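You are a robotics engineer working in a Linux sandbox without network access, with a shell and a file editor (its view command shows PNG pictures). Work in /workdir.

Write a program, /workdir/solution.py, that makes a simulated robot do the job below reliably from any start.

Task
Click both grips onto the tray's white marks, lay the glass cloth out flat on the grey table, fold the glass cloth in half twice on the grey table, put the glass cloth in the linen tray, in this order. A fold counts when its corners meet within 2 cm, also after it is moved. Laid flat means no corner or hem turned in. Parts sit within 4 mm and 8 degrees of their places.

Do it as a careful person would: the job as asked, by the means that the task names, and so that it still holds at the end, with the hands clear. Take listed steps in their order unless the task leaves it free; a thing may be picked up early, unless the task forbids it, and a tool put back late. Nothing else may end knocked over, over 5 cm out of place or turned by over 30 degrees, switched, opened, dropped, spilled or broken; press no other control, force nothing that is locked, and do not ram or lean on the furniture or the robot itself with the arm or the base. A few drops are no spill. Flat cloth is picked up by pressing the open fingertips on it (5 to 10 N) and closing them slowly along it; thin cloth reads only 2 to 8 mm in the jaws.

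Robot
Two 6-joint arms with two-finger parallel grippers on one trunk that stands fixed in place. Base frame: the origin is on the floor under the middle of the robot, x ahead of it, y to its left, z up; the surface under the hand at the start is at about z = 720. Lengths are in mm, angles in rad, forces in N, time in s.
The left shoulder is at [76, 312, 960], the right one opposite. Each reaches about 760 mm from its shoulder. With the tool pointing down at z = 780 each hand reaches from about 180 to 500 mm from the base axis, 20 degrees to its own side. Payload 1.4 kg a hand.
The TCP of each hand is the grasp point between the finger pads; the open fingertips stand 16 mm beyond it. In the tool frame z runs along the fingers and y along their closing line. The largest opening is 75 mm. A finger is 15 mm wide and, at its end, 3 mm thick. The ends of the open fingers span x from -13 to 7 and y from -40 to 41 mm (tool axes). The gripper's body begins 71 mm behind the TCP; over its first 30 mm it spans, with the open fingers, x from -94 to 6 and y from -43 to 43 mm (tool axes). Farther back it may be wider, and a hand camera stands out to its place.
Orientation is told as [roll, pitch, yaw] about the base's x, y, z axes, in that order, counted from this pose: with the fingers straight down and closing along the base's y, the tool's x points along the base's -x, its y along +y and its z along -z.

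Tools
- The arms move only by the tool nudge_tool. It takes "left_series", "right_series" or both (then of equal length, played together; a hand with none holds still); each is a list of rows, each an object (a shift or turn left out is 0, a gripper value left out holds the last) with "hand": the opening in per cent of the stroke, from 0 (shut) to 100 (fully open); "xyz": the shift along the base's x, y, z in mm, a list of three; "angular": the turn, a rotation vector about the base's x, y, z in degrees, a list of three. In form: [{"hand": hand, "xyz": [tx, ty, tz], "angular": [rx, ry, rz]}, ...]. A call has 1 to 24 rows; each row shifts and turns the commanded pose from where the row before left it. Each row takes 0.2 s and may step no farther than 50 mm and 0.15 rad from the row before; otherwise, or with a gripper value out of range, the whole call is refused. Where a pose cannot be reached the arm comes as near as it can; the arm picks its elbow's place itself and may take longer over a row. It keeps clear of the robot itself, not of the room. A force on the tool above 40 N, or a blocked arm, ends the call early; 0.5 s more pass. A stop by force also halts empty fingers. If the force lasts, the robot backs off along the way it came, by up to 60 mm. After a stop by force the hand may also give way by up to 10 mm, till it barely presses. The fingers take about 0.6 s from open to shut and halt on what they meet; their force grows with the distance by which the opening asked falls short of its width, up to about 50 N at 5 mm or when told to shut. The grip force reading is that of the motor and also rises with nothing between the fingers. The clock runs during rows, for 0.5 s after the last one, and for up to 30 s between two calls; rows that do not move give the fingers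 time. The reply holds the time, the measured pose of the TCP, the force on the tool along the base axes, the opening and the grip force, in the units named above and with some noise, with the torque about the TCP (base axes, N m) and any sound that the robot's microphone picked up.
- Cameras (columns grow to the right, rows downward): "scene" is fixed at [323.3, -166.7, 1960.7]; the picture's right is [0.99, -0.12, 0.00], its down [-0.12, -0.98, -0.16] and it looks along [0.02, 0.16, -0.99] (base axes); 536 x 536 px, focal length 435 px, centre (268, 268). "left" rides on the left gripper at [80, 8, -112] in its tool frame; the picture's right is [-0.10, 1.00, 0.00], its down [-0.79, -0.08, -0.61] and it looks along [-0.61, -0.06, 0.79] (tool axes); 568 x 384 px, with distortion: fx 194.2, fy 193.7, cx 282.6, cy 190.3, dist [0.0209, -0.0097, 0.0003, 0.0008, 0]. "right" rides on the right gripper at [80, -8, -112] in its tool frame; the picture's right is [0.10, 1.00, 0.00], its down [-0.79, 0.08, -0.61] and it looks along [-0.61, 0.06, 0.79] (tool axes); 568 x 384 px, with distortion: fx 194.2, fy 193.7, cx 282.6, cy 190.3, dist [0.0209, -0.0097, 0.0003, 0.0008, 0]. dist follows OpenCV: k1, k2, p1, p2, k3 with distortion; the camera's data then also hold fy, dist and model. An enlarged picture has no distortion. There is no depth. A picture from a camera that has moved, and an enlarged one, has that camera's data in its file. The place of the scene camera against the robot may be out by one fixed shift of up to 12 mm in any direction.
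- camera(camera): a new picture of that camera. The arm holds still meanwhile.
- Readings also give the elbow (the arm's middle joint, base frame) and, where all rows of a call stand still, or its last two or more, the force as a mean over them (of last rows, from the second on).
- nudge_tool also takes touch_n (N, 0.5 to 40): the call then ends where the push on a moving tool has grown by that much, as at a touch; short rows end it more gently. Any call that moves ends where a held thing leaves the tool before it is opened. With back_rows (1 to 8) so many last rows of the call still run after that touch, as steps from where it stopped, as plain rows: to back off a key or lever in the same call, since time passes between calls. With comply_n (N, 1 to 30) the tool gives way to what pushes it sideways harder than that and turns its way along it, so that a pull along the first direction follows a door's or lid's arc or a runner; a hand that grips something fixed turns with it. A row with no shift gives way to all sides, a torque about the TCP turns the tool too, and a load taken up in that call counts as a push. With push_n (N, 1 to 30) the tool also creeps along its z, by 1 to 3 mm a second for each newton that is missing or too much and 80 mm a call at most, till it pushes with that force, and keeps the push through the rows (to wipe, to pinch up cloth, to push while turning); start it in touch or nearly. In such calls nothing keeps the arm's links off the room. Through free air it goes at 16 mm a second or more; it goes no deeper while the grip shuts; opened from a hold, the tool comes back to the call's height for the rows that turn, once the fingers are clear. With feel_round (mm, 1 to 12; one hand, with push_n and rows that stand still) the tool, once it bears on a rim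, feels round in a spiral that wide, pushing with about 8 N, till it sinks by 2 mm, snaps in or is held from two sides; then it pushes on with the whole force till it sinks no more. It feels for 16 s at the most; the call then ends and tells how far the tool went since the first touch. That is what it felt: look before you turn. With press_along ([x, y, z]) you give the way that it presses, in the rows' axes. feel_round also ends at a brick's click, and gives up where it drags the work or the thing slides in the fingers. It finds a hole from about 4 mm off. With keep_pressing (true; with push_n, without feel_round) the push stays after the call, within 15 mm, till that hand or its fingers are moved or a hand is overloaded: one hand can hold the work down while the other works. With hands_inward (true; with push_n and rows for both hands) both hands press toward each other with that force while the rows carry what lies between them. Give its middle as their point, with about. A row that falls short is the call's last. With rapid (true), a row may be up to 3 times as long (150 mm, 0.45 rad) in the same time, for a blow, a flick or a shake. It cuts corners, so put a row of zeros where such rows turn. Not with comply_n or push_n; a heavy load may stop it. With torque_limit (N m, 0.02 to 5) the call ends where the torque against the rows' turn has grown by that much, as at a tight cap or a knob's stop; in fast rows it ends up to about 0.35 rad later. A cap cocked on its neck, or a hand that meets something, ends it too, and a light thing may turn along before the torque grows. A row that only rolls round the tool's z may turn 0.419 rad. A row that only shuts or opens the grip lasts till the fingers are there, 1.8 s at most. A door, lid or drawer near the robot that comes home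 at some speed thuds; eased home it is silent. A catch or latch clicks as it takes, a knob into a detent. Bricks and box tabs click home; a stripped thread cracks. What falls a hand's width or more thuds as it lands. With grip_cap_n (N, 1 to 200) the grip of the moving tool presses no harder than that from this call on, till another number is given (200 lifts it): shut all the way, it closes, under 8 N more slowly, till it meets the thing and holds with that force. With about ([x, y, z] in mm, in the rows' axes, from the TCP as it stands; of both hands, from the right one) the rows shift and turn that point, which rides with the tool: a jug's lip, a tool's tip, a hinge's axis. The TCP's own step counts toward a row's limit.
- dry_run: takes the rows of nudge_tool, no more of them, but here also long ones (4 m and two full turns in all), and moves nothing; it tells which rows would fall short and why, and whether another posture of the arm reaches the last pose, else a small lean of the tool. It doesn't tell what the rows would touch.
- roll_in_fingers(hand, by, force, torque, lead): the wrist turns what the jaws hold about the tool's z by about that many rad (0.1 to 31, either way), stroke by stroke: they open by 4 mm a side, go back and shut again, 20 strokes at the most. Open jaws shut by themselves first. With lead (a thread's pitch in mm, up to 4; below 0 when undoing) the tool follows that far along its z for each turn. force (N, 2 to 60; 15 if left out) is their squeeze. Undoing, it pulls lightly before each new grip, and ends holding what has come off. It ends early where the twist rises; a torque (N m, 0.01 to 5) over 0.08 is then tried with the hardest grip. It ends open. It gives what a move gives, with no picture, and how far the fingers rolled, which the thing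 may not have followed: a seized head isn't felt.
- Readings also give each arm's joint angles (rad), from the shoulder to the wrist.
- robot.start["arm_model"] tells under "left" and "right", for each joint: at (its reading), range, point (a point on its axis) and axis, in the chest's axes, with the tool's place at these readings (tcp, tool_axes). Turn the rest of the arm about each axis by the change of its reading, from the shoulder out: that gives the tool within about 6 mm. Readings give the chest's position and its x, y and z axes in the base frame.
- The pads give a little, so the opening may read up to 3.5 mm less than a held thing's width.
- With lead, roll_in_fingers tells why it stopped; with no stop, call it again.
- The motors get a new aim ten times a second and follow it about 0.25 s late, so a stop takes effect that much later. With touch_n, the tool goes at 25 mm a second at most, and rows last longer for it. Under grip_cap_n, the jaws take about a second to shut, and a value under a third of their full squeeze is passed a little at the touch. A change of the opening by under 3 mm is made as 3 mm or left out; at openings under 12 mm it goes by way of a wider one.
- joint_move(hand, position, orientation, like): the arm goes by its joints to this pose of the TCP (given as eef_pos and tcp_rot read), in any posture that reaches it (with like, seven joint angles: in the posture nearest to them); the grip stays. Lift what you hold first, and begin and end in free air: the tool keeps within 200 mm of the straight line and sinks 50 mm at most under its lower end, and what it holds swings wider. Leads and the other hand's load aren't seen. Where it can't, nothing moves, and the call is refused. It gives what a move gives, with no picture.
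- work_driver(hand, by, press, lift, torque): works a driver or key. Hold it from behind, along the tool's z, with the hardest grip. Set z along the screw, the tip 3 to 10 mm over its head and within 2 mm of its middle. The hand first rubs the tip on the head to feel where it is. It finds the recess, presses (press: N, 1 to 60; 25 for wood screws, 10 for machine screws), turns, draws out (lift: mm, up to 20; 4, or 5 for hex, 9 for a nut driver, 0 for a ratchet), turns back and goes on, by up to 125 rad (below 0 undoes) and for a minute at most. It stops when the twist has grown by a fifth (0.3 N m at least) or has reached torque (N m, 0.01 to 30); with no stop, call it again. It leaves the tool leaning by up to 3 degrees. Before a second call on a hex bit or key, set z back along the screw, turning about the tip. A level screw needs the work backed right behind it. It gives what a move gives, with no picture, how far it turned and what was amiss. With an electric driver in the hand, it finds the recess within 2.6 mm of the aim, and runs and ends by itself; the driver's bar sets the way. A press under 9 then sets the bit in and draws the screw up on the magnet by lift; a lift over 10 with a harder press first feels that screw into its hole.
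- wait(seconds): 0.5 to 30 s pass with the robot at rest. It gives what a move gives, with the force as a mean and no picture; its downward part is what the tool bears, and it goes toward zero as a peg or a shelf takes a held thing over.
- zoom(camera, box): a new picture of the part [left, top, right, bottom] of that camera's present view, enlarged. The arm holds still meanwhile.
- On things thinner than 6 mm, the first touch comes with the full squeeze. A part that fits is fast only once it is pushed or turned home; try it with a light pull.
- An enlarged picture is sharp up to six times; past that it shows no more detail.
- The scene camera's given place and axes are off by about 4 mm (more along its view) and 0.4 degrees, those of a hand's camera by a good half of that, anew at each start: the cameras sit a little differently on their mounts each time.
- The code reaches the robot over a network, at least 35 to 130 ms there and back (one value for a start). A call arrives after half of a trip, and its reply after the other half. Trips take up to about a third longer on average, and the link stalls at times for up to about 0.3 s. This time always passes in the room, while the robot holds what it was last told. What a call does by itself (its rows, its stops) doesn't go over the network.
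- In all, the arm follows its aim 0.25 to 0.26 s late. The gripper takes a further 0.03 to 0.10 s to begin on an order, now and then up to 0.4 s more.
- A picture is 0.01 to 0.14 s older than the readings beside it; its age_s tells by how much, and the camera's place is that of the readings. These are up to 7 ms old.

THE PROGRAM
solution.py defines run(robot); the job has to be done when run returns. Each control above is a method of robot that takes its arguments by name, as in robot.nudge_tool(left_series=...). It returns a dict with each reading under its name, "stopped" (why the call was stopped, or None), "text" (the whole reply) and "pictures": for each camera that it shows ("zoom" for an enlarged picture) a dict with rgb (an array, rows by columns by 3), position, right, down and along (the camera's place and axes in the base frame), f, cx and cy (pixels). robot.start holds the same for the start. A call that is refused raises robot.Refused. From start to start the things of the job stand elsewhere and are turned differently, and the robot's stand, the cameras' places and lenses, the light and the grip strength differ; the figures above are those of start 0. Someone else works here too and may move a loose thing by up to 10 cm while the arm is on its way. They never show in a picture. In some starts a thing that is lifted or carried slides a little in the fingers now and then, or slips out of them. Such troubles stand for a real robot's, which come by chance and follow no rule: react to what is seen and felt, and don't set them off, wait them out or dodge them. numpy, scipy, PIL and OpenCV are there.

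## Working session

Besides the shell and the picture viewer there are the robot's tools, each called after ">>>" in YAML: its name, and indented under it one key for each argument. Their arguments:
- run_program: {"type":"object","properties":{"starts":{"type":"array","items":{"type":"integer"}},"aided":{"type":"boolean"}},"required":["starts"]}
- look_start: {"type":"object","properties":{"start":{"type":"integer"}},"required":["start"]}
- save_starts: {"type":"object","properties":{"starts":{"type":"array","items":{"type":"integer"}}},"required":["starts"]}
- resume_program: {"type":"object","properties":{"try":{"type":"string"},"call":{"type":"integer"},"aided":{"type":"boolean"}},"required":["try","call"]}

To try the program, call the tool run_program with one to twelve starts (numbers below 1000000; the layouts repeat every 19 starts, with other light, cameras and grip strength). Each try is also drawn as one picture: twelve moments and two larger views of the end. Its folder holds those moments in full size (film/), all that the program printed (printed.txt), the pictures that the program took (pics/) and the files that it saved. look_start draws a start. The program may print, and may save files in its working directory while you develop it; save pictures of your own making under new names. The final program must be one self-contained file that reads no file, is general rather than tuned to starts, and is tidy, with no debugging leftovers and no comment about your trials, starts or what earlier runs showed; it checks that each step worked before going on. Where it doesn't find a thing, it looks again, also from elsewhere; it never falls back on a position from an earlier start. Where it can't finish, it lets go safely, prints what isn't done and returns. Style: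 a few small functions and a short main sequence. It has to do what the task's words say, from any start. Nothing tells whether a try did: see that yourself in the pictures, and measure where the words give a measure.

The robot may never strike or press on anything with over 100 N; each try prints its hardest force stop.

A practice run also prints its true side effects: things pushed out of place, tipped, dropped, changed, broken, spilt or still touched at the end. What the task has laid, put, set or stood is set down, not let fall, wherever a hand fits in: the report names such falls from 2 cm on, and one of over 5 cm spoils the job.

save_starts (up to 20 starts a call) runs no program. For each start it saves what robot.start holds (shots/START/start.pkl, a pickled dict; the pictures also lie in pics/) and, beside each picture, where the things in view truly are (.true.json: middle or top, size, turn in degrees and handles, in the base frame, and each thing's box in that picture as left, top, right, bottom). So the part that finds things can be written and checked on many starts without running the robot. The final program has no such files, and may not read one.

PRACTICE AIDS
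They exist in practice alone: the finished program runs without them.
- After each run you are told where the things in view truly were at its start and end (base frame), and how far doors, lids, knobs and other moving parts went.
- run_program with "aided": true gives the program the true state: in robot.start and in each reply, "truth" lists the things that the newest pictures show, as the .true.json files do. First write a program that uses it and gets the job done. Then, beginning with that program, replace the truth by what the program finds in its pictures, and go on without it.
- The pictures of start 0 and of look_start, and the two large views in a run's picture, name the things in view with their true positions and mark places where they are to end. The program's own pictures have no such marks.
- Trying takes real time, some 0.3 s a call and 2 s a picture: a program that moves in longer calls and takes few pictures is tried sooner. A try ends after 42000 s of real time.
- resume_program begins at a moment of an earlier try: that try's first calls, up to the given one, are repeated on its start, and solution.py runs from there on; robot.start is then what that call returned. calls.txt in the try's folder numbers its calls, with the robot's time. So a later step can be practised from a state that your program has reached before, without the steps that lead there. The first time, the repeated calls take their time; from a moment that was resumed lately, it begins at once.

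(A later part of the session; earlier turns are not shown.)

```bash
cd /workdir && cat src/4_see.py
```

```text
# ---------------------------------------------------------------- seeing the cloth

CLOTH_LEVEL = TABLE + 2
LONG, SHORT = 492.0, 338.0
STRIPE = 14.0  # white stripes run along the long side, the first one on its very edge
FLAT, STRIP, PACKET = (497.0, 323.0), (497.0, 158.0), (252.0, 158.0)  # what the green measures after none, one and two folds

Corner = namedtuple("Corner", "score place inward hand hemmed")
Corner.__doc__ = "A corner that lies open. Looking inward along its short edge, it is on the side of that hand."


def side_of(hand):
    return 1 if hand == "left" else -1


def left_edge(rig, tray):
    """The y at which the floor shows beside the table, left of the tray."""
    points = grid(tray.point(50, 170, TABLE), (180, 130))
    floor = ndimage.binary_opening(rig.look(points[180, 130], 180).sample(points, brownness) > 0, iterations=3)
    floor = cluster(floor, 5) & (np.abs(tray.local(points)) > Tray.HALF + 6).any(-1)
    if floor.any(1).sum() < 60:
        raise Trouble("the table's edge is not in sight")
    return np.percentile(points[0, floor[floor.any(1)].argmax(1), 1], 20)


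def box_means(image, step):
    """A function that gives, for each cell, the mean over a box at given distances (mm) from it."""
    pad = int(100 / step)
    sums = cv2.integral(np.pad(image.astype(np.float32), pad, mode="edge"))

    def mean(rows, cols):
        (top, bottom), (left, right) = (sorted(round(mm / step) + pad for mm in span) for span in (rows, cols))
        part = lambda row, col: sums[row:row + image.shape[0], col:col + image.shape[1]]
        return (part(bottom, right) - part(top, right) - part(bottom, left) + part(top, left)) / ((bottom - top) * (right - left))

    return mean


def find_corners(view, centre, half, bearings, step=2.0, by_stripe=0.5):
    """Corners of the cloth: a square green patch with bare table beyond it, told apart by the nearest stripe."""
    found = []
    for inward in bearings:
        points = grid(at(centre, CLOTH_LEVEL), half, inward, step)
        green, light = box_means(view.sample(points, greenness) > 0, step), box_means(view.sample(points, lightness) + 1, step)
        for hand in HANDS:
            way = -side_of(hand) * np.array([1, 1])
            square = (green((0, 12), way * (0, 44)) + green((0, 16), way * (0, 10)) - 1 - green((-10, 0), way * (0, 44))
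                      - 2 * green((-26, -10), way * (-10, 44)) - green((-10, 16), way * (-10, 0)))
            bare = np.maximum(light((-26, -18), way * (2, 42)), light((-12, -2), way * (-12, -4)))
            hem = light((-10, -4), way * (2, 42)) / bare - 1
            stripe = green((20, 58), way * (2, 30)) - green((72, 82), way * (2, 30))
            contrast = np.minimum(0.09, 255 / bare - 1.11)  # a hem cannot outshine a table that is itself white in the picture
            for hemmed, score in ((True, square - 5 * np.maximum(contrast - hem, 0)), (False, square - by_stripe * (1 - stripe) - 5 * np.maximum(hem - 0.05, 0))):
                for cell in np.argwhere((score > 0.6) & (score == ndimage.maximum_filter(score, 9))):
                    place = points[tuple(cell)] - step / 2 * (heading(inward) + heading(inward + 90)) - hemmed * STRIPE * heading(inward)
                    found.append(Corner(score[tuple(cell)], place, wrap(inward), hand, hemmed))
    best = []
    for corner in sorted(found, key=lambda corner: -corner.score):
        if all(norm(corner.place - other.place) > 30 for other in best):
            best.append(corner)
    return best


class Cloth:
    """The cloth as the scene camera shows it, with the middle, the sides and the bearing of a rectangle round its green."""

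    def __init__(self, rig):
        points = grid(at((480, -20), CLOTH_LEVEL), (330, 600), step=3)
        green = cluster(ndimage.binary_opening(rig.look(points[110, 200], 600).sample(points, greenness) > 0), 5)
        if green.sum() < 500:
            raise Trouble("the cloth is not in sight")
        low, high = points[green].min(0), points[green].max(0)
        middle, half = (low + high) / 2, (high - low)[:2] / 2 + 45
        self.view, self.points = rig.look(middle, half.max()), grid(middle, half)
        self.green = self.view.sample(self.points, greenness)
        centre, self.size, line = rectangle_round(self.points[cluster(ndimage.binary_opening(self.green > 0, iterations=2), 14)])
        self.centre, self.line = at(centre, CLOTH_LEVEL), wrap(line - 90, 180)
        save("cloth", self.view.sample(self.points)[::-1, ::-1]); true_corners(rig)  # DEV

    def measures(self, size, within):
        return np.abs(self.size - size).max() < within

    def point(self, ahead, left):
        """A point of the rectangle, told from -1 to 1 across it and along it."""
        return self.centre + ahead * self.size[1] / 2 * heading(self.line) + left * self.size[0] / 2 * heading(self.line + 90)

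    def outline(self, view):
        """The borders of the green, for a cloth that lies level."""
        places, normals = borders(self.green)
        points = self.points[0, 0] + np.c_[places[:, ::-1], np.zeros(len(places))]
        return points, np.c_[normals[:, 0], -normals[:, 1], np.zeros(len(places))]

    def corners(self, bearings):
        found = find_corners(self.view, self.centre, norm(self.size) / 2 + 50, bearings)
        print("   corners", [(round(float(k.score), 2), k.place[:2].astype(int).tolist(), int(k.inward), k.hand, k.hemmed) for k in found])  # DEV
        return found


def near_pair(cloth):
    """The corners of the white hem for both hands, where the cloth lies beyond that hem."""
    hemmed = [corner for corner in cloth.corners(range(-48, 49, 6)) if corner.hemmed]
    for first, second in product(hemmed, hemmed):
        if first.score > 0.75 and first.hand != second.hand and (first.place - second.place)[1] * side_of(first.hand) > 150:
            return {first.hand: first, second.hand: second}
```

```bash
cd /workdir && sed -n 1,290p src/5_cloth.py
```

```text
# ---------------------------------------------------------------- taking hold of the cloth

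TOUCH = TABLE + TIP  # the TCP's height when the fingertips stand on the table
PINCH = 42.0  # the opening with which the pinch of a hem begins
MIDDLE_PINCH = 48.0  # and that of the middle line
INSET = (30.0, 9.0)  # from a corner to its pinch: along the long edge, and inward
NEAR_EDGE = 285.0  # where the spread cloth is to begin, clear of the trunk


def sight_tray(rig, tray):
    """Learn both arms' errors from the tray, in postures like those for the cloth."""
    for hand in HANDS:
        for across, z, degrees, lean in ((-190, 880, 40, 25), (-170, 830, 15, 30)):
            place = tray.point(-110, across, z)
            rig.travel({hand: holding(rig, hand, np.r_[max(place[0], 335), place[1:]], facing(degrees, lean))})
            rig.sight_fingers(hand)
            rig.locate(hand, tray.outline, yellowness)
        park(rig, [hand])


def leaning(rig, hand, place, degrees, leans=(20, 27, 34, 41, 47, 10, 0, -10, -20, -28)):
    """The tool at a place with the first lean that reaches it."""
    for lean in leans:
        pose = Pose(place, facing(degrees, lean))
        if rig.reaches(hand, pose) and rig.reaches(hand, pose, 12 * UP) and rig.reaches(hand, raised(pose, 90)):
            return pose
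    raise Trouble("a place on the cloth is out of reach")


def tilted(rot, way, degrees):
    """A tool's orientation with the wrist tipped along a level way."""
    return turn(np.radians(degrees) * np.cross(UP, way)) @ rot


def holding(rig, hand, place, rot, way=heading(180)):
    """The pose at a place, tilted along a way or leant as little as the reach needs."""
    for tilt, lean in sorted(product(range(-42, 46, 7), range(-25, 46, 5)), key=lambda change: 2 * change[0] ** 2 + change[1] ** 2):
        pose = Pose(place, tilted(rot, way, tilt) @ turn([0.0, -np.radians(lean), 0.0]))
        if rig.reaches(hand, pose):
            if tilt or lean: print("      holding", hand, place, tilt, lean)  # DEV
            return pose
    raise Trouble("a place for the cloth is out of reach")


def through(*stages):
    return {h: [stage[h] for stage in stages] for h in stages[0]}


def approach(rig, cloth, goals, opening):
    """Come over a cloth that lies level, and match the hands' pictures to it."""
    rig.jaws(list(goals), opening)
    rig.travel({h: holding(rig, h, goal.pos + 120 * UP, goal.rot) for h, goal in goals.items()})
    for hand in goals:
        rig.locate(hand, cloth.outline, greenness)
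    rig.move({h: raised(goal, 50) for h, goal in goals.items()})
    for hand in goals:
        rig.locate(hand, cloth.outline, greenness)


def bear_down(rig, goals, force, fingers=2):
    """Press the open fingertips down till they have found the table's height, and with two fingers its slope; gives the poses in which they rest."""
    rig.settle({h: raised(goal, 8) for h, goal in goals.items()})
    rig.move({h: raised(goal, 1) for h, goal in goals.items()}, step=8)
    for _ in range(4):
        with suppress(Trouble):
            rig.press(goals, force)
        misses = [rig.rests_at(h, goal, fingers) for h, goal in goals.items()]
        print("      felt", [(round(m[0], 1), round(np.degrees(m[1]), 2)) for m in misses], [rig.now[h + "_contact_force"][2] for h in goals], [rig.pose(h).pos - goal.pos for h, goal in goals.items()])  # DEV
        goals = {h: Pose(at(rig.pose(h).pos, goal.pos[2]), goal.rot) for h, goal in goals.items()}
        if all((fingers < 2 or abs(slope) < 0.008) and abs(height) < 2 for height, slope in misses):
            break
    return goals


def pinch(rig, goals, force=10, fingers=2):
    """Press the open fingertips on the cloth, gather a pleat, take it with the weight off and lift it a little; gives the poses of the pinch."""
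    goals = bear_down(rig, goals, 12, fingers)
    peek(rig, goals, "pressed")  # DEV
    narrow = max(max(rig.width(h) for h in goals) - 32, 13)
    for _ in range(6):
        with suppress(Trouble):  # a call may end as the cloth shifts under the fingers
            rig.press(goals, force)
            rig.jaws(list(goals), *np.arange(max(rig.width(h) for h in goals) - 7, narrow + 3, -7), narrow)
            break
    peek(rig, goals, "gathered")  # DEV
    with suppress(Trouble):
        rig.move({h: raised(goal, 1.5) for h, goal in goals.items()}, step=8)
    for _ in range(3):
        with suppress(Trouble):
            rig.jaws(list(goals), 0)
            break
    print("      shut", [rig.pose(h).pos - goal.pos for h, goal in goals.items()])  # DEV
    with suppress(Trouble):
        rig.move({h: raised(goal, 22) for h, goal in goals.items()}, step=15)
    peek(rig, goals, f"pinched {[rig.width(h) for h in goals]}")  # DEV
    return goals


def check_hold(rig, hands, layers=1):
    if min(rig.width(h) for h in hands) < 1.8 * layers - 0.9:
        raise Trouble("the fingers do not hold the cloth")


def smooth_out(rig, goals, outward):
    """Set pinched hems down, and open the fingers on them so that the outer ones iron the pleats flat."""
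    rig.settle({h: raised(goal, 8) for h, goal in goals.items()}, within=2, tries=2)
    rig.move({h: raised(goal, 1) for h, goal in goals.items()}, step=8)
    rig.press(goals, 5)
    openings = np.linspace(14, PINCH, 4)
    paths = {h: [Pose(goal.pos + opening / 2 * outward[h], goal.rot) for opening in openings] for h, goal in goals.items()}
    rig.move(paths, load=5 * UP, openings=openings)
    peek(rig, goals, "opened")  # DEV
    lift_off(rig, goals)


def set_down(rig):
    """Draw what the hands still hold of the cloth down onto the table, and let go of it."""
    poses = {h: rig.pose(h) for h in HANDS if 1 < rig.width(h) < 8 and rig.pose(h).pos[2] > TOUCH + 45}
    if poses:
        with suppress(Trouble):
            rig.move({h: holding(rig, h, at((LANE, pose.pos[1]), TOUCH + 20), facing(bearing(pose.rot[:, 1]) - 90, 10)) for h, pose in poses.items()}, step=20)
    let_go(rig, HANDS)


# ---------------------------------------------------------------- spreading

def outward_of(corner):
    return side_of(corner.hand) * heading(corner.inward + 90)


def corner_pose(rig, hand, corner, inset=INSET):
    return leaning(rig, hand, at(corner.place - inset[0] * outward_of(corner) + inset[1] * heading(corner.inward), TOUCH), corner.inward)


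def close_look(rig, hand, corner, within):
    """Find a corner again in the hand's picture."""
    view = rig.glance(hand)
    seen = find_corners(view, corner.place, within + 45, corner.inward + np.arange(-15, 16, 3), step=0.5 if within < 30 else 1.0, by_stripe=0)
    print("   near", hand, [(round(float(k.score), 2), (k.place - corner.place)[:2].round(1).tolist(), int(k.inward), k.hand, k.hemmed) for k in seen]); save("close", view.image)  # DEV
    seen = [other for other in seen if other[3:] == corner[3:] and norm(other.place - corner.place) < within]
    if not seen:
        raise Trouble("the corner is no longer there")
    return seen[0]


def take_corner(rig, hand, corner):
    """Pinch up the hem next to a corner, with the outer finger just on its edge."""
    rig.jaws([hand], 62)
    rig.travel({hand: raised(corner_pose(rig, hand, corner), 90)})
    for roll in (0.0, 1.0, -1.0, 0.0):
        rig.jaws([hand], 62)
        rig.move({hand: raised(corner_pose(rig, hand, corner), 55)})
        corner = close_look(rig, hand, corner, 45)
        rig.settle({hand: raised(corner_pose(rig, hand, corner), 8)}, within=1.5)
        corner = close_look(rig, hand, corner, 15)
        rig.jaws([hand], PINCH)
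        goal = corner_pose(rig, hand, corner, (28 + 4 * (hand == "right"), 9))
        goals = pinch(rig, {hand: Pose(goal.pos, tilted(goal.rot, outward_of(corner), roll))}, fingers=1 if roll else 2)
        if 1.2 < rig.width(hand) < 3.3:
            return goals[hand]
        if rig.width(hand) > 1.2:
            smooth_out(rig, goals, {hand: outward_of(corner)})
    raise Trouble("a corner would not be pinched")


def draw_out(rig, hand, corner, target):
    """Slide a corner to another place under the open fingertips, and turn it square to the robot."""
    rig.jaws([hand], 24)
    rig.travel({hand: raised(corner_pose(rig, hand, corner), 90)})
    rig.move({hand: raised(corner_pose(rig, hand, corner), 55)})
    bear_down(rig, {hand: corner_pose(rig, hand, close_look(rig, hand, corner, 45), (23, 13))}, 8)
    rig.move({hand: leaning(rig, hand, at(target, TOUCH), 0)}, step=12, load=7 * UP)
    peek(rig, [hand], "slid")  # DEV
    lift_off(rig, [hand])
    park(rig, [hand])


def tighten(rig, stage, span, most):
    """Draw the hands apart till the cloth holds them back; gives the span that keeps it just taut."""
    for span in np.arange(span + 12, most, 12):
        rig.move(stage(span), step=10)
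        reached = (rig.pose("left").pos - rig.pose("right").pos)[1]
        if span - reached > 14:
            break
    print("   span", span, round(reached, 1))  # DEV
    return reached + 5


def hang_and_lay(rig, corners, middle):
    """Lift the cloth by two corners till it hangs free, and draw it down over the table."""
    first = take_corner(rig, "right", corners["right"])
    rig.move({"right": Pose(first.pos - 20 * outward_of(corners["right"]) + 15 * UP, first.rot)}, step=15)
    take_corner(rig, "left", corners["left"])

    def both(x, height, lean, span, splay=0.0):
        rots = {h: tilted(facing(0, lean), heading(-90 * side_of(h)), splay) for h in HANDS}
        return {h: Pose(np.array([x, middle + side_of(h) * span / 2 - TIP * rot[1, 2], TOUCH + height]), rot) for h, rot in rots.items()}

    def furthest(xs, height, lean):
        return next(x for x in xs if all(rig.reaches(h, pose) for h, pose in both(x, height, lean, span).items()))

    span = LONG - 2 * INSET[0] - PINCH - 20
    far, end = furthest(range(720, 400, -10), SHORT, 82) - 8, furthest(range(int(NEAR_EDGE), 400, 5), 0, 0) + INSET[1]
    rig.move(through(both(430, 170, 45, span - 15), both(540, SHORT, 68, span), both(far, SHORT, 82, span)), step=25)
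    span = tighten(rig, lambda span: both(far, SHORT, 82, span), span, LONG - 20)
    peek(rig, [], f"hang {far} {end}")  # DEV
    rig.move(through(both(far, SHORT - 35, 80, span), both(end + 110, 100, 30, span, 12), both(end + 30, 28, 5, span, 25)), step=20)
    peek(rig, HANDS, "over")  # DEV
    rig.move(through(both(end + 2, 5, 0, span, 25), both(end + 2, 6, 0, span)), step=10)  # with the fingers splayed, the corners' tips land pointing outward
    peek(rig, HANDS, "down")  # DEV
    smooth_out(rig, both(end + 2, 0, 0, span), {h: side_of(h) * heading(90) for h in HANDS})
    park(rig)


def spread_further(rig, cloth, middle):
    """Take one step toward a flat cloth."""
    corners = near_pair(cloth)
    if not corners:
        raise Trouble("no two corners lie open")
    left = corners["left"]
    if norm(left.place - corners["right"].place) < 300:
        target = left.place + 130 * heading(left.inward + 135)
        draw_out(rig, "right", left, (max(target[0], 350), target[1]))
    else:
        hang_and_lay(rig, corners, middle)


def flat_corner(rig, cloth, hand, ahead):
    """Where a corner of the spread cloth lies, if it lies open; a hand looks for one that the scene camera does not show."""
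    place, inward = cloth.point(ahead, side_of(hand)), cloth.line + 90 + 90 * ahead

    def shown(view):
        seen = find_corners(view, place, 80, inward + np.arange(-15, 16, 5), step=1.0)
        print("   shows", [(round(float(k.score), 2), (k.place - place)[:2].round(1).tolist(), int(k.inward), k.hand, k.hemmed) for k in seen])  # DEV
        return [corner.place for corner in seen if corner.score > 0.72 and norm(corner.place - place) < 40][:1]

    if found := shown(cloth.view):
        return found
    rig.travel({hand: holding(rig, hand, at(cloth.point(0.3 * ahead, side_of(hand)), TOUCH + 90), facing(cloth.line - 90 * side_of(hand), 10))})
    view = rig.locate(hand, cloth.outline, greenness)
    park(rig, [hand])
    return shown(view)


def lies_flat(rig, cloth):
    """Whether all four corners lie open, with edges of full length between them."""
    if not cloth.measures(FLAT, 16):
        return False
    ring = [place for corner in (("left", -1), ("right", -1), ("right", 1), ("left", 1)) for place in flat_corner(rig, cloth, *corner)]
    if len(ring) == 4: print("   sides", norm(ring - np.roll(ring, -1, 0), axis=1))  # DEV
    return len(ring) == 4 and (norm(ring - np.roll(ring, -1, 0), axis=1) > np.array([LONG, SHORT] * 2) - 22).all()


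# ---------------------------------------------------------------- folding

def end_near(rig, guess, degrees):
    """The middle of the cloth's end that lies near a place, looking along the cloth toward it."""
    points = grid(at(guess, CLOTH_LEVEL), (50, 110), degrees)
    green = rig.look(guess, 120).sample(points, greenness) > 0
    across = green[:10].mean(0) > 0.8
    if across.sum() < 40:
        raise Trouble("the cloth's end is not in sight")
    last = len(green) - 1 - green[::-1, across].argmax(0)
    print("      end", last[::14] - 50)  # DEV
    return points[int(np.median(last)), 110]


def end_of(rig, cloth, hand):
    return end_near(rig, cloth.point(0, side_of(hand)), cloth.line + 90 * side_of(hand))


def stripe_border(view, place, line, reach=20, level=CLOTH_LEVEL - 1):
    """The point near a place where, going along a bearing, the green gives way to a stripe."""
    points = grid(at(place, level), (reach, 6), line, 0.25)
    green = (view.sample(points, greenness) > 0).mean(1) > 0.5
    ends = np.nonzero(green[:-1] & ~green[1:])[0]
    if not len(ends):
        raise Trouble("a stripe is not in sight")
    return points[ends[0], 24]


def lopsidedness(rig, hand, line):
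    """How much more cloth lies beyond a pinch of the middle line than before it."""
    view, place = rig.glance(hand), rig.pose(hand).pos
    far, near = (stripe_border(view, place + 55 * heading(way), way, 35) for way in (line, line + 180))
    print("      lopsided", hand, round((far - place) @ heading(line), 1), round((near - place) @ heading(line), 1))  # DEV
    return (far + near - 2 * place) @ heading(line) - STRIPE
```

```bash
cd /workdir && sed -n 290,540p src/5_cloth.py; cat src/6_main.py
```

```text
def take_middle(rig, hand, goal, line):
    """Pinch up the long middle line at one of its ends."""
    level = goal.rot
    for roll in (0.0, -1.0, 1.0, -2.0):
        rig.jaws([hand], MIDDLE_PINCH)
        rig.settle({hand: raised(goal, 9)})
        goal = Pose(at(stripe_border(rig.glance(hand), goal.pos, line), TOUCH), tilted(level, heading(line), roll))
        held = pinch(rig, {hand: goal}, force=14, fingers=1)
        if 1.2 < rig.width(hand) < 3.3 and abs(lopsidedness(rig, hand, line)) < 10:
            return held[hand]
        print("   RETRY middle", hand, rig.width(hand))  # DEV
        smooth_out(rig, held, {hand: np.zeros(3)})
    raise Trouble("the cloth's middle would not be pinched")


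def first_fold(rig, cloth, middle):
    """Lift the long middle line till both halves hang together, and draw them down away from the robot."""
    ends, line = {h: end_of(rig, cloth, h) for h in HANDS}, cloth.line
    goals = {h: leaning(rig, h, at(ends[h] - 14 * side_of(h) * heading(line + 90), TOUCH), line - 90 * side_of(h), (10, 0, 20)) for h in HANDS}
    approach(rig, cloth, goals, MIDDLE_PINCH)
    goals = {h: take_middle(rig, h, goal, line) for h, goal in goals.items()}
    span, end = norm(goals["left"].pos - goals["right"].pos) + 12 + 8 * var(rig, 1), 500

    def both(x, height):
        hanging = height > 100  # both ends are swept back and the left one lands first, or its corner would be run over
        places = {h: np.array([x, middle + side_of(h) * span / 2, TOUCH + height - 7 * side_of(h) * hanging]) for h in HANDS}
        return {h: holding(rig, h, places[h], facing(side_of(h) * (20 * hanging - 90), 10)) for h in HANDS}

    rig.move(through(both(460, 185), both(end - 238, 175)), step=20)
    check_hold(rig, HANDS)
    peek(rig, HANDS, "hang")  # DEV
    rig.move(through(*(both(end - short, height) for short, height in ((232, 166), (155, 138)))), step=15)
    peek(rig, HANDS, "touch")  # DEV
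    rig.move(through(*(both(end - short, height) for short, height in ((105, 108), (58, 62), (14, 18), (0, 9)))), step=15)
    rig.move(through(*(both(end + opening / 2, 8) for opening in (16, 32, 48))), openings=(16, 32, 48))
    rig.move(through(both(end + 24, 9), both(end + 22, 55)), step=15)
    park(rig)


def askew(rig, line):
    """How far the half that the right hand is laying down lies too far ahead, judged by its stripe and that of the lower half."""
    view, place, way, behind = rig.glance("right"), rig.pose("right").pos, heading(line + 90), np.arange(-120, -44, 15)
    lower = stripe_border(view, place + 27 * way, line, 40) @ heading(line)
    upper = [stripe_border(view, place + back * way, line, 40, TABLE + 5) @ heading(line) for back in behind]
    print("      top stripe", np.array(upper) - lower, "hand", round(place @ heading(line) - lower, 1)); save("peek", view.image)  # DEV
    return np.polyval(np.polyfit(behind, upper, 1), 27) - lower + 9


def second_fold(rig, cloth):
    """Sweep up both layers of the strip's right end and roll it over onto the left one, till the fold lies at the middle."""
    line, half, start = cloth.line, cloth.size[0] / 2, at(cloth.point(0, -1), TOUCH)
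    way, across = heading(line + 90), heading(line)

    def over(forward, height, tilt=0.0):
        return {"right": holding(rig, "right", start + forward * way + height * UP, tilted(facing(line, 15), -way, tilt), -way)}

    def stripe_at(forward):
        return stripe_border(rig.glance("right"), start + forward * way, line, 35) @ across

    approach(rig, cloth, over(19, 1, 2.4), 52)
    rig.settle(over(19, 9, 2.4))
    held = stripe_at(25) + 9  # the pinch draws the corners in a little
    held -= pinch(rig, over(19, 1, 2.4))["right"].pos @ across
    check_hold(rig, ["right"], layers=2)
    far = end_of(rig, cloth, "left")
    lower = stripe_border(rig.look(far, 120), far - 20 * way, line, 35) @ across
    rig.move(through(over(70, 70), over(160, 140), over(half, 175)), step=20)
    start = at(far - 2 * half * way, TOUCH)
    rig.move(over(2 * half - 150, 125), step=15)
    forward = 2 * half - 66
    for _ in range(5):
        with suppress(Trouble):
            seen = stripe_at(2 * half - 20)
            print("   lower", round(seen - lower, 1), "held", round(held, 1))  # DEV
            lower = seen if abs(seen - lower) < 16 else lower
        start += (lower - held - start @ across) * across
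        rig.settle(over(forward, 60), within=2, tries=2)
        excess = 0.4 * (2 * half - 50 - forward)
        with suppress(Trouble):
            excess = (far - end_near(rig, far - half * way, line - 90)) @ way - half + 4.5
        print("   at", round(forward - 2 * half), "excess", round(excess, 1))  # DEV
        if excess < 4:
            break
        forward += np.clip(1.4 * excess, 6, 25)
    for tries_left in (2, 1, 0):
        rig.settle(over(forward + 6, 18), within=2, tries=1)
        miss = 0.0
        with suppress(Trouble):
            miss = np.clip(askew(rig, line), -20, 20)
        print("   askew", round(miss, 1))  # DEV
        if abs(miss) < 4 or not tries_left:
            break
        rig.move(over(forward - 30, 95), step=15)
        start -= 0.8 * miss * across
        rig.move(over(forward - 30, 95))
        rig.settle(over(forward, 60), within=2, tries=2)
    rig.jaws(["right"], 14, 34, 34)
    with suppress(Trouble): print("   askew open", round(askew(rig, line), 1))  # DEV
    if var(rig, 0):  # DEV
        rig.move(through(over(forward + 12, 35), over(forward + 12, 70)), step=10); return park(rig, ["right"])  # DEV
    rig.move(through(over(forward + 41, 15), over(forward + 47, 35), over(forward + 47, 70)), step=10)
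    park(rig, ["right"])


def rolled_back(cloth):
    """How far from the packet's loose end the edges of its top layers show."""
    points = grid(cloth.point(0, 1) - 60 * heading(cloth.line + 90), (60, 66), cloth.line - 90)
    steep = np.abs(ndimage.gaussian_filter(np.log(cloth.view.sample(points, lightness) + 10), (1, 2), order=(1, 0))) > 0.022
    green = ndimage.binary_erosion((cloth.view.sample(points, greenness) > 0)[[15, -1]].all(0), iterations=4, border_value=1)
    return np.percentile(np.r_[0, (steep * np.arange(len(steep))[:, None]).max(0)[green]], 75)


def spreader(pin, way, opening, roll):
    """The left tool with one finger at a pin and the other one further along a way, lifted by a roll."""
    return {"left": Pose(pin.pos + opening / 2 * (way + np.radians(roll) * UP), tilted(pin.rot, -way, roll))}


def pin_down(rig, cloth, back, aside, opening, roll):
    """Stand the left fingers on the packet, the rear one at a distance from the loose end; gives that finger's pose."""
    way, end = heading(cloth.line + 90), end_of(rig, cloth, "left")
    pin = leaning(rig, "left", at(end - back * way + aside * heading(cloth.line), TOUCH + 4), cloth.line, (15, 20, 27, 10))
    goals = spreader(pin, way, opening, roll)
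    approach(rig, cloth, goals, opening)
    return Pose(at(bear_down(rig, goals, 8, 1 if roll else 2)["left"].pos - opening / 2 * way, pin.pos[2]), pin.rot)


def stroke(rig, cloth, pin, stages, force):
    """Move the free finger through stages of opening and roll while the other one stays on its pin."""
    with suppress(Trouble):
        rig.move(through(*(spreader(pin, heading(cloth.line + 90), *stage) for stage in stages)), load=force * UP, openings=[stage[0] for stage in stages])


def lift_off(rig, hands):
    rig.move({h: [raised(rig.pose(h), height) for height in (0, 45)] for h in hands}, step=12)


def unroll(rig, cloth):
    """Pin the packet behind its rolled hem with one finger, and push the roll open with the other."""
    pin = pin_down(rig, cloth, rolled_back(cloth) + 26, -25, 13, 3)
    peek(rig, ["left"], "pinned")  # DEV
    stroke(rig, cloth, pin, [(opening, 3) for opening in np.linspace(13, STROKE, 9)], 7)
    peek(rig, ["left"], "stroked")  # DEV
    lift_off(rig, ["left"])
    park(rig, ["left"])


def uncurl(rig, cloth):
    """Pin the packet with one finger, stroke its curled corners down with the other, and bend them the other way."""
    pin = pin_down(rig, cloth, 75, -55, 26, 0)
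    stroke(rig, cloth, pin, ((26, 3), (33, 4.5), (40, 5), (48, 4), (55, 3.5), (62, 3)), 6)
    stroke(rig, cloth, pin, [(opening, 0) for opening in (62, 62, 55, 48, 41, 34)], 11)
    peek(rig, ["left"], "gathered")  # DEV
    stroke(rig, cloth, pin, [(opening, 0) for opening in (42, 50, 58)], 7)
    lift_off(rig, ["left"])
    peek(rig, ["left"], "up")  # DEV
    park(rig, ["left"])


# ---------------------------------------------------------------- putting it away

LANE = 345.0  # the x along which the packet is pushed past the tray
OVERHANG = 30.0  # how far the packet's loose end juts over the table's edge to be taken


def slide_to_edge(rig, cloth, edge):
    """Push the packet under the fingertips past the tray, till its loose end juts over the table's left edge."""
    line, way = cloth.line, heading(cloth.line + 90)
    loose, closed = (end_of(rig, cloth, hand) for hand in HANDS)
    start = holding(rig, "left", at(loose - 75 * way, TOUCH + 4), facing(line - 30, 10))
    approach(rig, cloth, {"left": start}, 20)
    rig.settle({"left": raised(start, 8)}, within=2, tries=2)
    rig.move({"left": raised(start, 1)}, step=8)
    rig.press({"left": start}, 6)
    fold, trim = edge + OVERHANG - LONG / 2, rig.trim["left"].copy()
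    last = fold + (rig.pose("left").pos - closed) @ way
    path = [holding(rig, "left", at((LANE, start.pos[1] + share * (last - start.pos[1])), TOUCH + 4), facing(-30, 10)) for share in (0.1, 0.5, 1)]
    rig.move({"left": path}, step=15, load=6 * UP)
    for _ in range(4):
        miss = at(path[-1].pos - rig.pose("left").pos, 0)
        print("   miss", miss)  # DEV
        with suppress(Trouble):
            miss[1] = np.clip(fold - end_near(rig, (LANE, fold), -90)[1], miss[1] - 15, miss[1] + 15)
        print("   seen", miss)  # DEV
        if -4 < miss[1] < 2.5:
            break
        rig.trim["left"][:3] += 0.8 * miss
        rig.move({"left": path[-1]}, step=8, load=6 * UP)
    rig.trim["left"], stop = trim, rig.pose("left")
    peek(rig, ["left"], "slid")  # DEV
    rig.press({"left": stop}, 6)  # the pull has to be off before the weight is, or the top layers would be drawn on
    rig.move({"left": [raised(stop, height) for height in (0, 45)]}, step=12)
    park(rig, ["left"])


def take_packet(rig, tray, place):
    """Bring one finger up under the end that juts out at a place on the table's edge, and shut the other on all four layers."""
    def jaw(out, height, opening=STROKE):
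        return {"left": Pose(place + out * heading(90) + height * UP - TIP * rot[:, 2] - (opening / 2 + 1.5) * rot[:, 1], rot)}

    for lean in (10, 15, 20, 25, 30, 5, 0):
        rot = tilted(facing(15, lean), heading(105), 50)
        if all(rig.reaches("left", jaw(*stage)["left"]) for stage in ((50, 90), (50, -38), (10, -38))):
            break
    else:
        raise Trouble("the table's edge is out of reach")
    print("   lean", lean)  # DEV
    rig.jaws(["left"], STROKE)
    rig.travel(jaw(50, 90))
    with suppress(Trouble):
        rig.locate("left", tray.outline, yellowness)
    rig.move(jaw(50, -5))
    rig.settle(jaw(45, -33), within=2, tries=2)
    rig.settle(jaw(11, -33), within=1.5)
    peek(rig, ["left"], "under")  # DEV
    rig.move(through(jaw(7, -22), jaw(8, -12), jaw(9, 3)), step=8)
    peek(rig, ["left"], "up")  # DEV
    with suppress(Trouble):
        rig.move(through(*(jaw(8, 3, opening) for opening in (55, 35, 14))), openings=(55, 35, 14))
    rig.jaws(["left"], 0)
    peek(rig, ["left"], f"shut {rig.width('left')}")  # DEV
    if not 2.8 < rig.width("left") < 6.5:
        rig.jaws(["left"], 35)
        rig.move(through(jaw(45, 3, 35), jaw(50, 50, 35)), step=12)
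        raise Trouble("the fingers do not hold all four layers")


def lay_in_tray(rig, tray):
    """Let the packet hang from its level loose end, and draw it down into the tray away from the robot."""
    start, hem = rig.pose("left").pos, heading(0) @ rig.pose("left").rot
    lean, last = np.degrees(np.arctan2(hem[2], -hem[0])), 85

    def carried(place, degrees, tilt=-8):  # with the wrist tipped back, the corners cannot fold under
        ahead = heading(degrees + 90)
        return holding(rig, "left", place, tilted(facing(degrees, lean), ahead, tilt), ahead)

    def over(along, height):
        return carried(tray.point(along, 14, FLOOR + TIP + height), tray.yaw - 90)

    rig.move({"left": [carried(start + (0, -18, 14), 0, 20), carried(start + (0, -36, 25), 0)]}, step=15)
    rig.move({"left": [carried(start + (0, -90, 110), 0), carried(at(start + (0, -160, 0), TOUCH + 200), 0),
                       carried(at(start + (0, -180, 0), TOUCH + 295), -30), over(-130, 295), over(-146, 245)]}, step=20)
    peek(rig, ["left"], "hang")  # DEV
    check_hold(rig, ["left"], layers=2)
    rig.move({"left": [over(-105, 218), over(-52, 185), over(last - 55, 90), over(last - 12, 40), over(last, 18)]}, step=14)
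    peek(rig, ["left"], "low")  # DEV
    rig.move({"left": [over(last + opening / 2, 18) for opening in (14, 26)]}, openings=(14, 26))
    rig.move({"left": [over(last + 35, 18), over(last + 38, 45), over(last + 30, 90)]}, step=15)
    park(rig)


# ---------------------------------------------------------------- the job

def make_room(rig):
    """Slide the tray away along the table's left edge; gives that edge's y."""
    tray = find_tray(rig)
    edge = left_edge(rig, tray)
    print("   edges", edge, [(t["top"][0] - 390, t["top"][1] + 475) for t in true_things(rig, "grey table")])  # DEV
    sight_tray(rig, tray)
    bring_tray(rig, Tray(np.array([LANE + 276, min(edge - 132, 378)]), 0.0, ()))
    return edge


def fold_and_stow(rig, edge, folds=0):
    """Look at the cloth and take the step that its shape calls for, till it lies folded in the tray."""
    spreads = 0  # DEV
    for _ in range(16):
        try:
            tray, cloth = find_tray(rig), Cloth(rig)
            dump(rig)  # DEV
            middle = min(-45, tray.right_edge() - 290)
            print("   box", cloth.centre, cloth.size, round(cloth.line, 1), "folds", folds, "edge", edge)  # DEV
            if tray.level_under(cloth.centre) == FLOOR:
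                return
            if folds >= 2 and cloth.measures(PACKET, 30):
                print("   rolled", rolled_back(cloth))  # DEV
                if folds == 2 and rolled_back(cloth) > 48:
                    print("STEP unroll")  # DEV
                    unrolls = locals().get("unrolls", 0) + 1  # DEV
                    if unrolls > 3: break  # DEV
                    unroll(rig, cloth)
                elif folds == 2:
                    folds = 3
                    print("STEP uncurl")  # DEV
                    uncurl(rig, cloth)
                elif cloth.point(0, 1)[1] < edge + 14:
                    print("STEP slide")  # DEV
                    slide_to_edge(rig, cloth, edge)
                else:
                    print("STEP stow")  # DEV
                    stows = locals().get("stows", 0) + 1  # DEV
                    if stows > 2: break  # DEV
                    take_packet(rig, tray, at((cloth.centre[0] - 12, edge), TABLE))
                    lay_in_tray(rig, tray)
            elif folds and cloth.measures(STRIP, 18):
                folds = 2
                print("STEP fold2")  # DEV
                second_fold(rig, cloth)
            elif lies_flat(rig, cloth):
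                folds = 1
                print("STEP fold1")  # DEV
                first_fold(rig, cloth, middle)
            else:
                spreads += 1  # DEV
                if spreads > 3: break  # DEV
                folds = 0
                print("STEP spread")  # DEV
                spread_further(rig, cloth, middle)
        except Trouble as trouble:
            print(f"Looking again: {trouble}.")
            if "no two corners" in str(trouble): break  # DEV
            set_down(rig)
    raise Trouble("the cloth is not folded in the tray")


def run(robot):
    rig = Rig(robot)
    try:
        park(rig)
        home = find_tray(rig)
        fit_grips(rig)
        fold_and_stow(rig, make_room(rig))
        print("STEP home")  # DEV
        bring_tray(rig, home)
        Cloth(rig)  # DEV
    except Trouble as trouble:
        builtins.print("FAILED", trouble)  # DEV
        let_go(rig, HANDS)
```

```bash
cd /workdir && cat st.py sec.sh mk.sh; cat dev/t13.py; ./st.py 164
```

```text
#!/usr/bin/env python3
# st.py NNN... : one line per step of each try
import sys, glob, re, numpy as np
for n in sys.argv[1:]:
    for d in sorted(glob.glob(f"runs/{n}_start*"), key=lambda d: int(d.split("start")[1])):
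        out, step, extra, t = [], "grips", [], ""
        for l in open(d + "/log.txt"):
            if l.startswith("STEP"): step = l.split()[1]; extra = []
            elif "peek pinched" in l: extra.append("w" + re.search(r"\[(.*?)\]", l).group(1).replace(", ", "/"))
            elif "peek shut" in l: extra.append("w" + l.split()[2])
            elif l.startswith("Looking again"): extra.append("!" + l[15:60].strip())
            elif "   rolled" in l: out[-1] += " r" + l.split()[1]
            elif "BITS" in l: extra.append("B" + "".join(l.split()[1:]))
            elif l.startswith("STATE"): t = l.split()[1]
            elif "TRUE cloth" in l and step:
                c = np.array(eval(l[l.index("[["):l.index("]]") + 2])); op = float(l[l.index("]]") + 2:].split()[0]); top = float(l[l.index("]]") + 2:].split()[1])
                D = lambda i, j: np.linalg.norm(c[i] - c[j])
                if step == "spread": r = f"{op} h{top - 720:.0f}"
                elif step == "fold1": r = f"{(c[0] - c[1]).tolist()}{(c[3] - c[2]).tolist()} {D(0,1):.0f}/{D(3,2):.0f}".replace(" ", "", 4)
                elif step == "grips": r = ""
                else: r = f"{(c[0] - c[3]).tolist()}{(c[1] - c[2]).tolist()} {D(0,3):.0f}/{D(1,2):.0f}|{D(0,1):.0f}/{D(3,2):.0f}|{D(0,2):.0f}/{D(1,3):.0f}".replace(" ", "", 4)
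                out.append(" ".join([step, *extra, r]).strip()); step = None
        if step: out.append(" ".join([step, *extra, "?"]))
        print(d[5:], "t", t, " ; ".join(out))
#!/bin/bash
# sec.sh RUN step starts... : log of that step
R=$1; S=$2; shift 2
for s in "$@"; do echo == $s; awk -v s="STEP $S" '/^STEP/{f=($0==s)} f' runs/${R}_start$s/log.txt | grep -v "locate\|STATE\|   tray\|corners\|felt\|  end \|box\|${X:-XXX}" | sed 's/np.float64//g; s/array//g; s/  */ /g; s/01,12,23,30,02,13://; s/TRUE cloth/T/; s/; the commanded.*//' | cut -c1-${W:-170}; done
#!/bin/bash
cat "$@" > /workdir/solution.py; python3 -m py_compile /workdir/solution.py && echo built; date
import sys,glob,re,numpy as np
for run in sys.argv[1:]:
  for d in sorted(glob.glob(f"runs/{run}_start*"), key=lambda d:int(d.split("start")[1])):
    step=None;o=[]
    for l in open(d+"/log.txt"):
        w=l.split()
        if l.startswith("STEP"): step=w[1]
        elif "BITS" in l: o.append("B"+w[1]+w[2])
        elif step=="fold2" and "peek pinched" in l: o.append("w"+w[2][1:-1])
        elif step=="fold2" and w[0]=="at": o.append(f"{w[1]}:{float(w[3])-dict(zip(('157','158'),(1.5,-1.5))).get(run,0):.0f}")
        elif step=="fold2" and w[0]=="askew": o.append("a"+w[-1])
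        elif "TRUE cloth" in l and step in("fold1","uncurl"):
            c=np.array(eval(l[l.index("[["):l.index("]]")+2]))
            o.append(f"m {(c[0]-c[1])[0]} {(c[3]-c[2])[0]}" if step=="fold1" else f"=> len {(c[0]-c[3])[1]} {(c[1]-c[2])[1]} lat02 {(c[0]-c[2])[0]} L {(c[0]+c[1]-c[2]-c[3])[0]/2}")
        elif w[0]=="box" and step in("fold1","uncurl"): o.append(re.findall(r"\[.*?\]",l)[1]); step=None
    if len(o)>4: print(d[5:].replace("start","")," ".join(o))
164_start61 t 395.1 grips ; spread 0.41 h63 ; spread w2.9 w2.1 1.0 h6 ; fold1 w2.2 w2.2 B00 [-8,1,2][-10,3,2] 8/11 ; fold2 w4.5 [-4,0,-1][-3,4,-6] 4/8|8/9|13/5 r18.0 ; uncurl [-4,-1,-1][-5,-5,-6] 4/9|8/9|13/6 r17.0 ; slide [-5,-2,-1][-4,-6,-8] 5/11|9/9|14/6 r5.0 ; stow w4.0 [11,1,-1][9,0,-9] 11/13|7/7|15/10 ; home [11,2,-1][9,1,-9] 11/13|7/7|14/11
164_start63 t 418.5 grips ; spread 0.39 h65 ; spread w2.9 w2.1 0.97 h15 ; fold1 w2.2 w2.2 B01 [-9,3,4][-6,2,2] 10/7 ; fold2 w4.5 [-5,29,-10][-24,106,-5] 31/109|11/82|110/34 r106.75 ; unroll [-6,25,-7][-12,102,-6] 27/103|10/78|103/29 r90.25 ; unroll [-8,24,-4][28,22,-22] 26/42|9/32|35/26 r28.0 ; uncurl [-11,25,-7][22,11,-9] 28/26|10/30|17/30 r18.0 ; slide [-6,24,-14][26,5,-10] 28/28|10/32|18/31 r11.0 ; stow w4.8 [45,-4,6][34,-35,11] 46/50|7/27|44/48 ; home [44,-3,9][32,-36,12] 45/50|8/28|44/46
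164_start64 t 384.1 grips ; spread 0.41 h56 ; spread w2.6 w2.6 0.98 h6 ; fold1 w2.1 w2.1 B10 [-7,-2,1][-8,4,2] 7/9 ; fold2 w5.5 [-2,0,-2][-2,8,-13] 3/15|8/13|15/7 r38.0 ; uncurl [-3,1,-2][-2,0,-6] 4/6|8/8|11/6 r13.0 ; slide [-2,0,-3][-2,-2,-8] 4/8|7/8|11/7 r6.0 ; stow w3.9 [11,-2,2][15,-3,-5] 11/16|7/5|12/16 ; home [11,-3,2][15,-4,-5] 12/16|7/5|12/16
164_start65 t 471.1 grips ; spread 0.42 h63 ; spread w2.1 w2.7 0.96 h15 ; spread w2.4 w2.7 0.99 h7 ; fold1 w2.1 w2.1 B01 [-17,4,0][-10,4,2] 17/11 ; fold2 w4.2 [-3,14,-2][3,15,-10] 14/18|17/14|26/17 r40.0 ; uncurl [-4,9,-6][3,13,-9] 12/16|17/11|20/18 r22.0 ; slide [-1,3,-17][4,5,-21] 17/22|15/12|27/20 r20.0 ; stow w3.9 [18,-4,0][17,-14,-4] 18/22|18/9|20/27 ; home [18,-2,0][18,-12,-4] 18/22|17/8|19/26
164_start70 t 457.4 grips ; spread 0.41 h58 ; spread w2.0 w2.0 0.97 h14 ; spread w2.0 w2.7 0.99 h16 ; fold1 w2.0 w2.0 B01 [-6,4,2][-10,9,5] 7/14 ; fold2 w4.1 [-2,7,-1][-7,1,-11] 7/13|7/13|16/5 r28.0 ; uncurl [-2,4,-1][-5,-3,-5] 5/8|8/8|11/5 r30.0 ; slide [-3,2,-3][-6,-5,-8] 5/11|7/10|14/4 r33.0 ; stow w4.1 [4,-4,8][8,0,-9] 10/12|9/10|8/6 ; home [3,-5,8][8,0,-9] 10/12|9/11|8/6
164_start71 t 342.6 grips ; spread 0.42 h62 ; spread w1.9 w2.2 !stopped in row 2 (left hand): the force on th 0.98 h13 ; fold1 w2.2 w2.2 B01 [-9,4,0][-14,4,3] 10/15 ; fold2 w3.8 [3,10,-4][-2,9,-12] 11/15|10/17|21/14 r28.0 ; uncurl [3,8,-2][-3,4,-7] 9/9|11/16|17/12 r19.0 ; slide [3,7,-8][-3,2,-9] 11/10|11/15|18/14 r7.0 ; stow w4.1 [17,-6,2][16,0,-5] 18/17|7/12|18/20 ; home [18,-4,1][14,5,-5] 18/16|5/13|18/18
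164_start73 t 407.5 grips ; spread 0.41 h64 ; spread w2.7 w2.4 0.98 h6 ; fold1 w2.4 w2.0 B11 [-5,2,2][-10,4,3] 6/11 ; fold2 w4.8 [-2,82,-12][-4,78,-7] 83/78|6/10|81/81 r98.0 ; unroll [0,4,-1][-8,6,-9] 4/13|5/14|16/5 r21.0 ; uncurl [0,3,-1][-8,-4,-5] 3/10|5/13|13/5 r14.0 ; slide [0,3,-3][-8,-6,-7] 4/12|5/14|13/6 r3.0 ; stow w4.1 [14,-6,0][14,2,-8] 15/16|4/12|16/17 ; home [14,-6,0][15,1,-8] 15/17|4/11|15/18
164_start76 t 346.6 grips ; spread 0.42 h62 ; spread w2.0 w2.3 0.99 h6 ; fold1 w2.3 w2.3 B11 [-12,6,1][-11,5,3] 13/12 ; fold2 w5.1 [1,11,-2][4,10,-7] 11/13|14/12|19/15 r22.0 ; uncurl [0,10,-2][4,7,-6] 10/10|14/10|16/14 r19.0 ; slide [0,7,-8][3,6,-11] 11/13|13/11|17/16 r9.0 ; stow w3.9 [15,-5,-2][15,-12,-5] 16/20|12/6|17/22 ; home [15,-4,-2][16,-12,-5] 16/21|13/6|17/23
164_start78 t 379.9 grips ; spread 0.42 h61 ; spread w2.1 w2.3 0.99 h7 ; fold1 w2.3 w2.3 B11 [-6,0,2][-9,5,2] 6/10 ; fold2 w4.6 [-5,-8,-3][-9,0,-17] 10/19|7/17|21/10 r29.0 ; uncurl [-6,-10,1][-7,-15,-5] 12/17|6/9|19/11 r7.5 ; slide [-6,-9,2][-7,-13,-3] 11/15|6/7|16/11 r3.5 ; stow w4.0 [-4,3,-1][-1,-2,-6] 5/6|10/5|9/7 ; home [-4,1,-1][0,-1,-6] 4/6|9/6|9/7
164_start79 t 469.2 grips ; spread 0.42 h55 ; spread w2.1 w2.1 0.96 h14 ; spread w2.4 w2.1 1.0 h7 ; fold1 w2.7 w2.4 B00 [-7,-2,2][-9,3,4] 8/10 ; fold2 w4.2 [11,9,2][10,10,-11] 14/18|6/13|13/20 r31.0 ; uncurl [11,5,1][10,5,-4] 12/12|6/8|6/18 r15.0 ; slide [10,5,-2][10,1,-12] 11/16|7/10|10/17 r4.0 ; stow w4.5 [-1,-17,0][3,-26,-2] 17/26|12/4|14/29 ; home [0,-17,0][3,-26,-2] 17/26|12/4|14/29
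164_start80 t 392.2 grips ; spread 0.41 h63 ; spread w2.8 w2.5 0.98 h6 ; fold1 w2.0 w2.0 B01 [-22,2,0][-11,1,3] 22/11 ; fold2 w4.2 [0,3,-2][12,14,-11] 4/21|22/17|20/22 r35.0 ; uncurl [1,7,-1][12,13,-5] 7/18|21/13|17/23 r28.0 ; slide [1,1,-12][12,5,-18] 12/22|21/14|23/24 r16.0 ; stow w4.0 [14,-3,-1][21,-18,-4] 14/28|22/10|21/29 ; home [14,-2,-1][22,-16,-4] 14/27|21/10|21/28
164_start81 t 358.5 grips ; spread 0.42 h63 ; spread w1.9 w2.6 0.98 h8 ; fold1 w2.2 w2.2 B01 [-8,8,2][-10,6,2] 11/12 ; fold2 w3.8 [-15,1,-1][2,18,-31] 15/36|12/38|39/9 r37.5 ; uncurl [-14,-1,-1][3,-2,-5] 14/6|11/11|8/10 r9.5 ; slide [-15,0,-1][2,-4,-5] 15/7|11/12|10/10 r6.0 ; stow w4.3 [0,4,-2][-4,-6,-4] 4/8|10/7|6/10 ; home [0,3,-2][-5,-6,-4] 4/9|10/6|5/10
```

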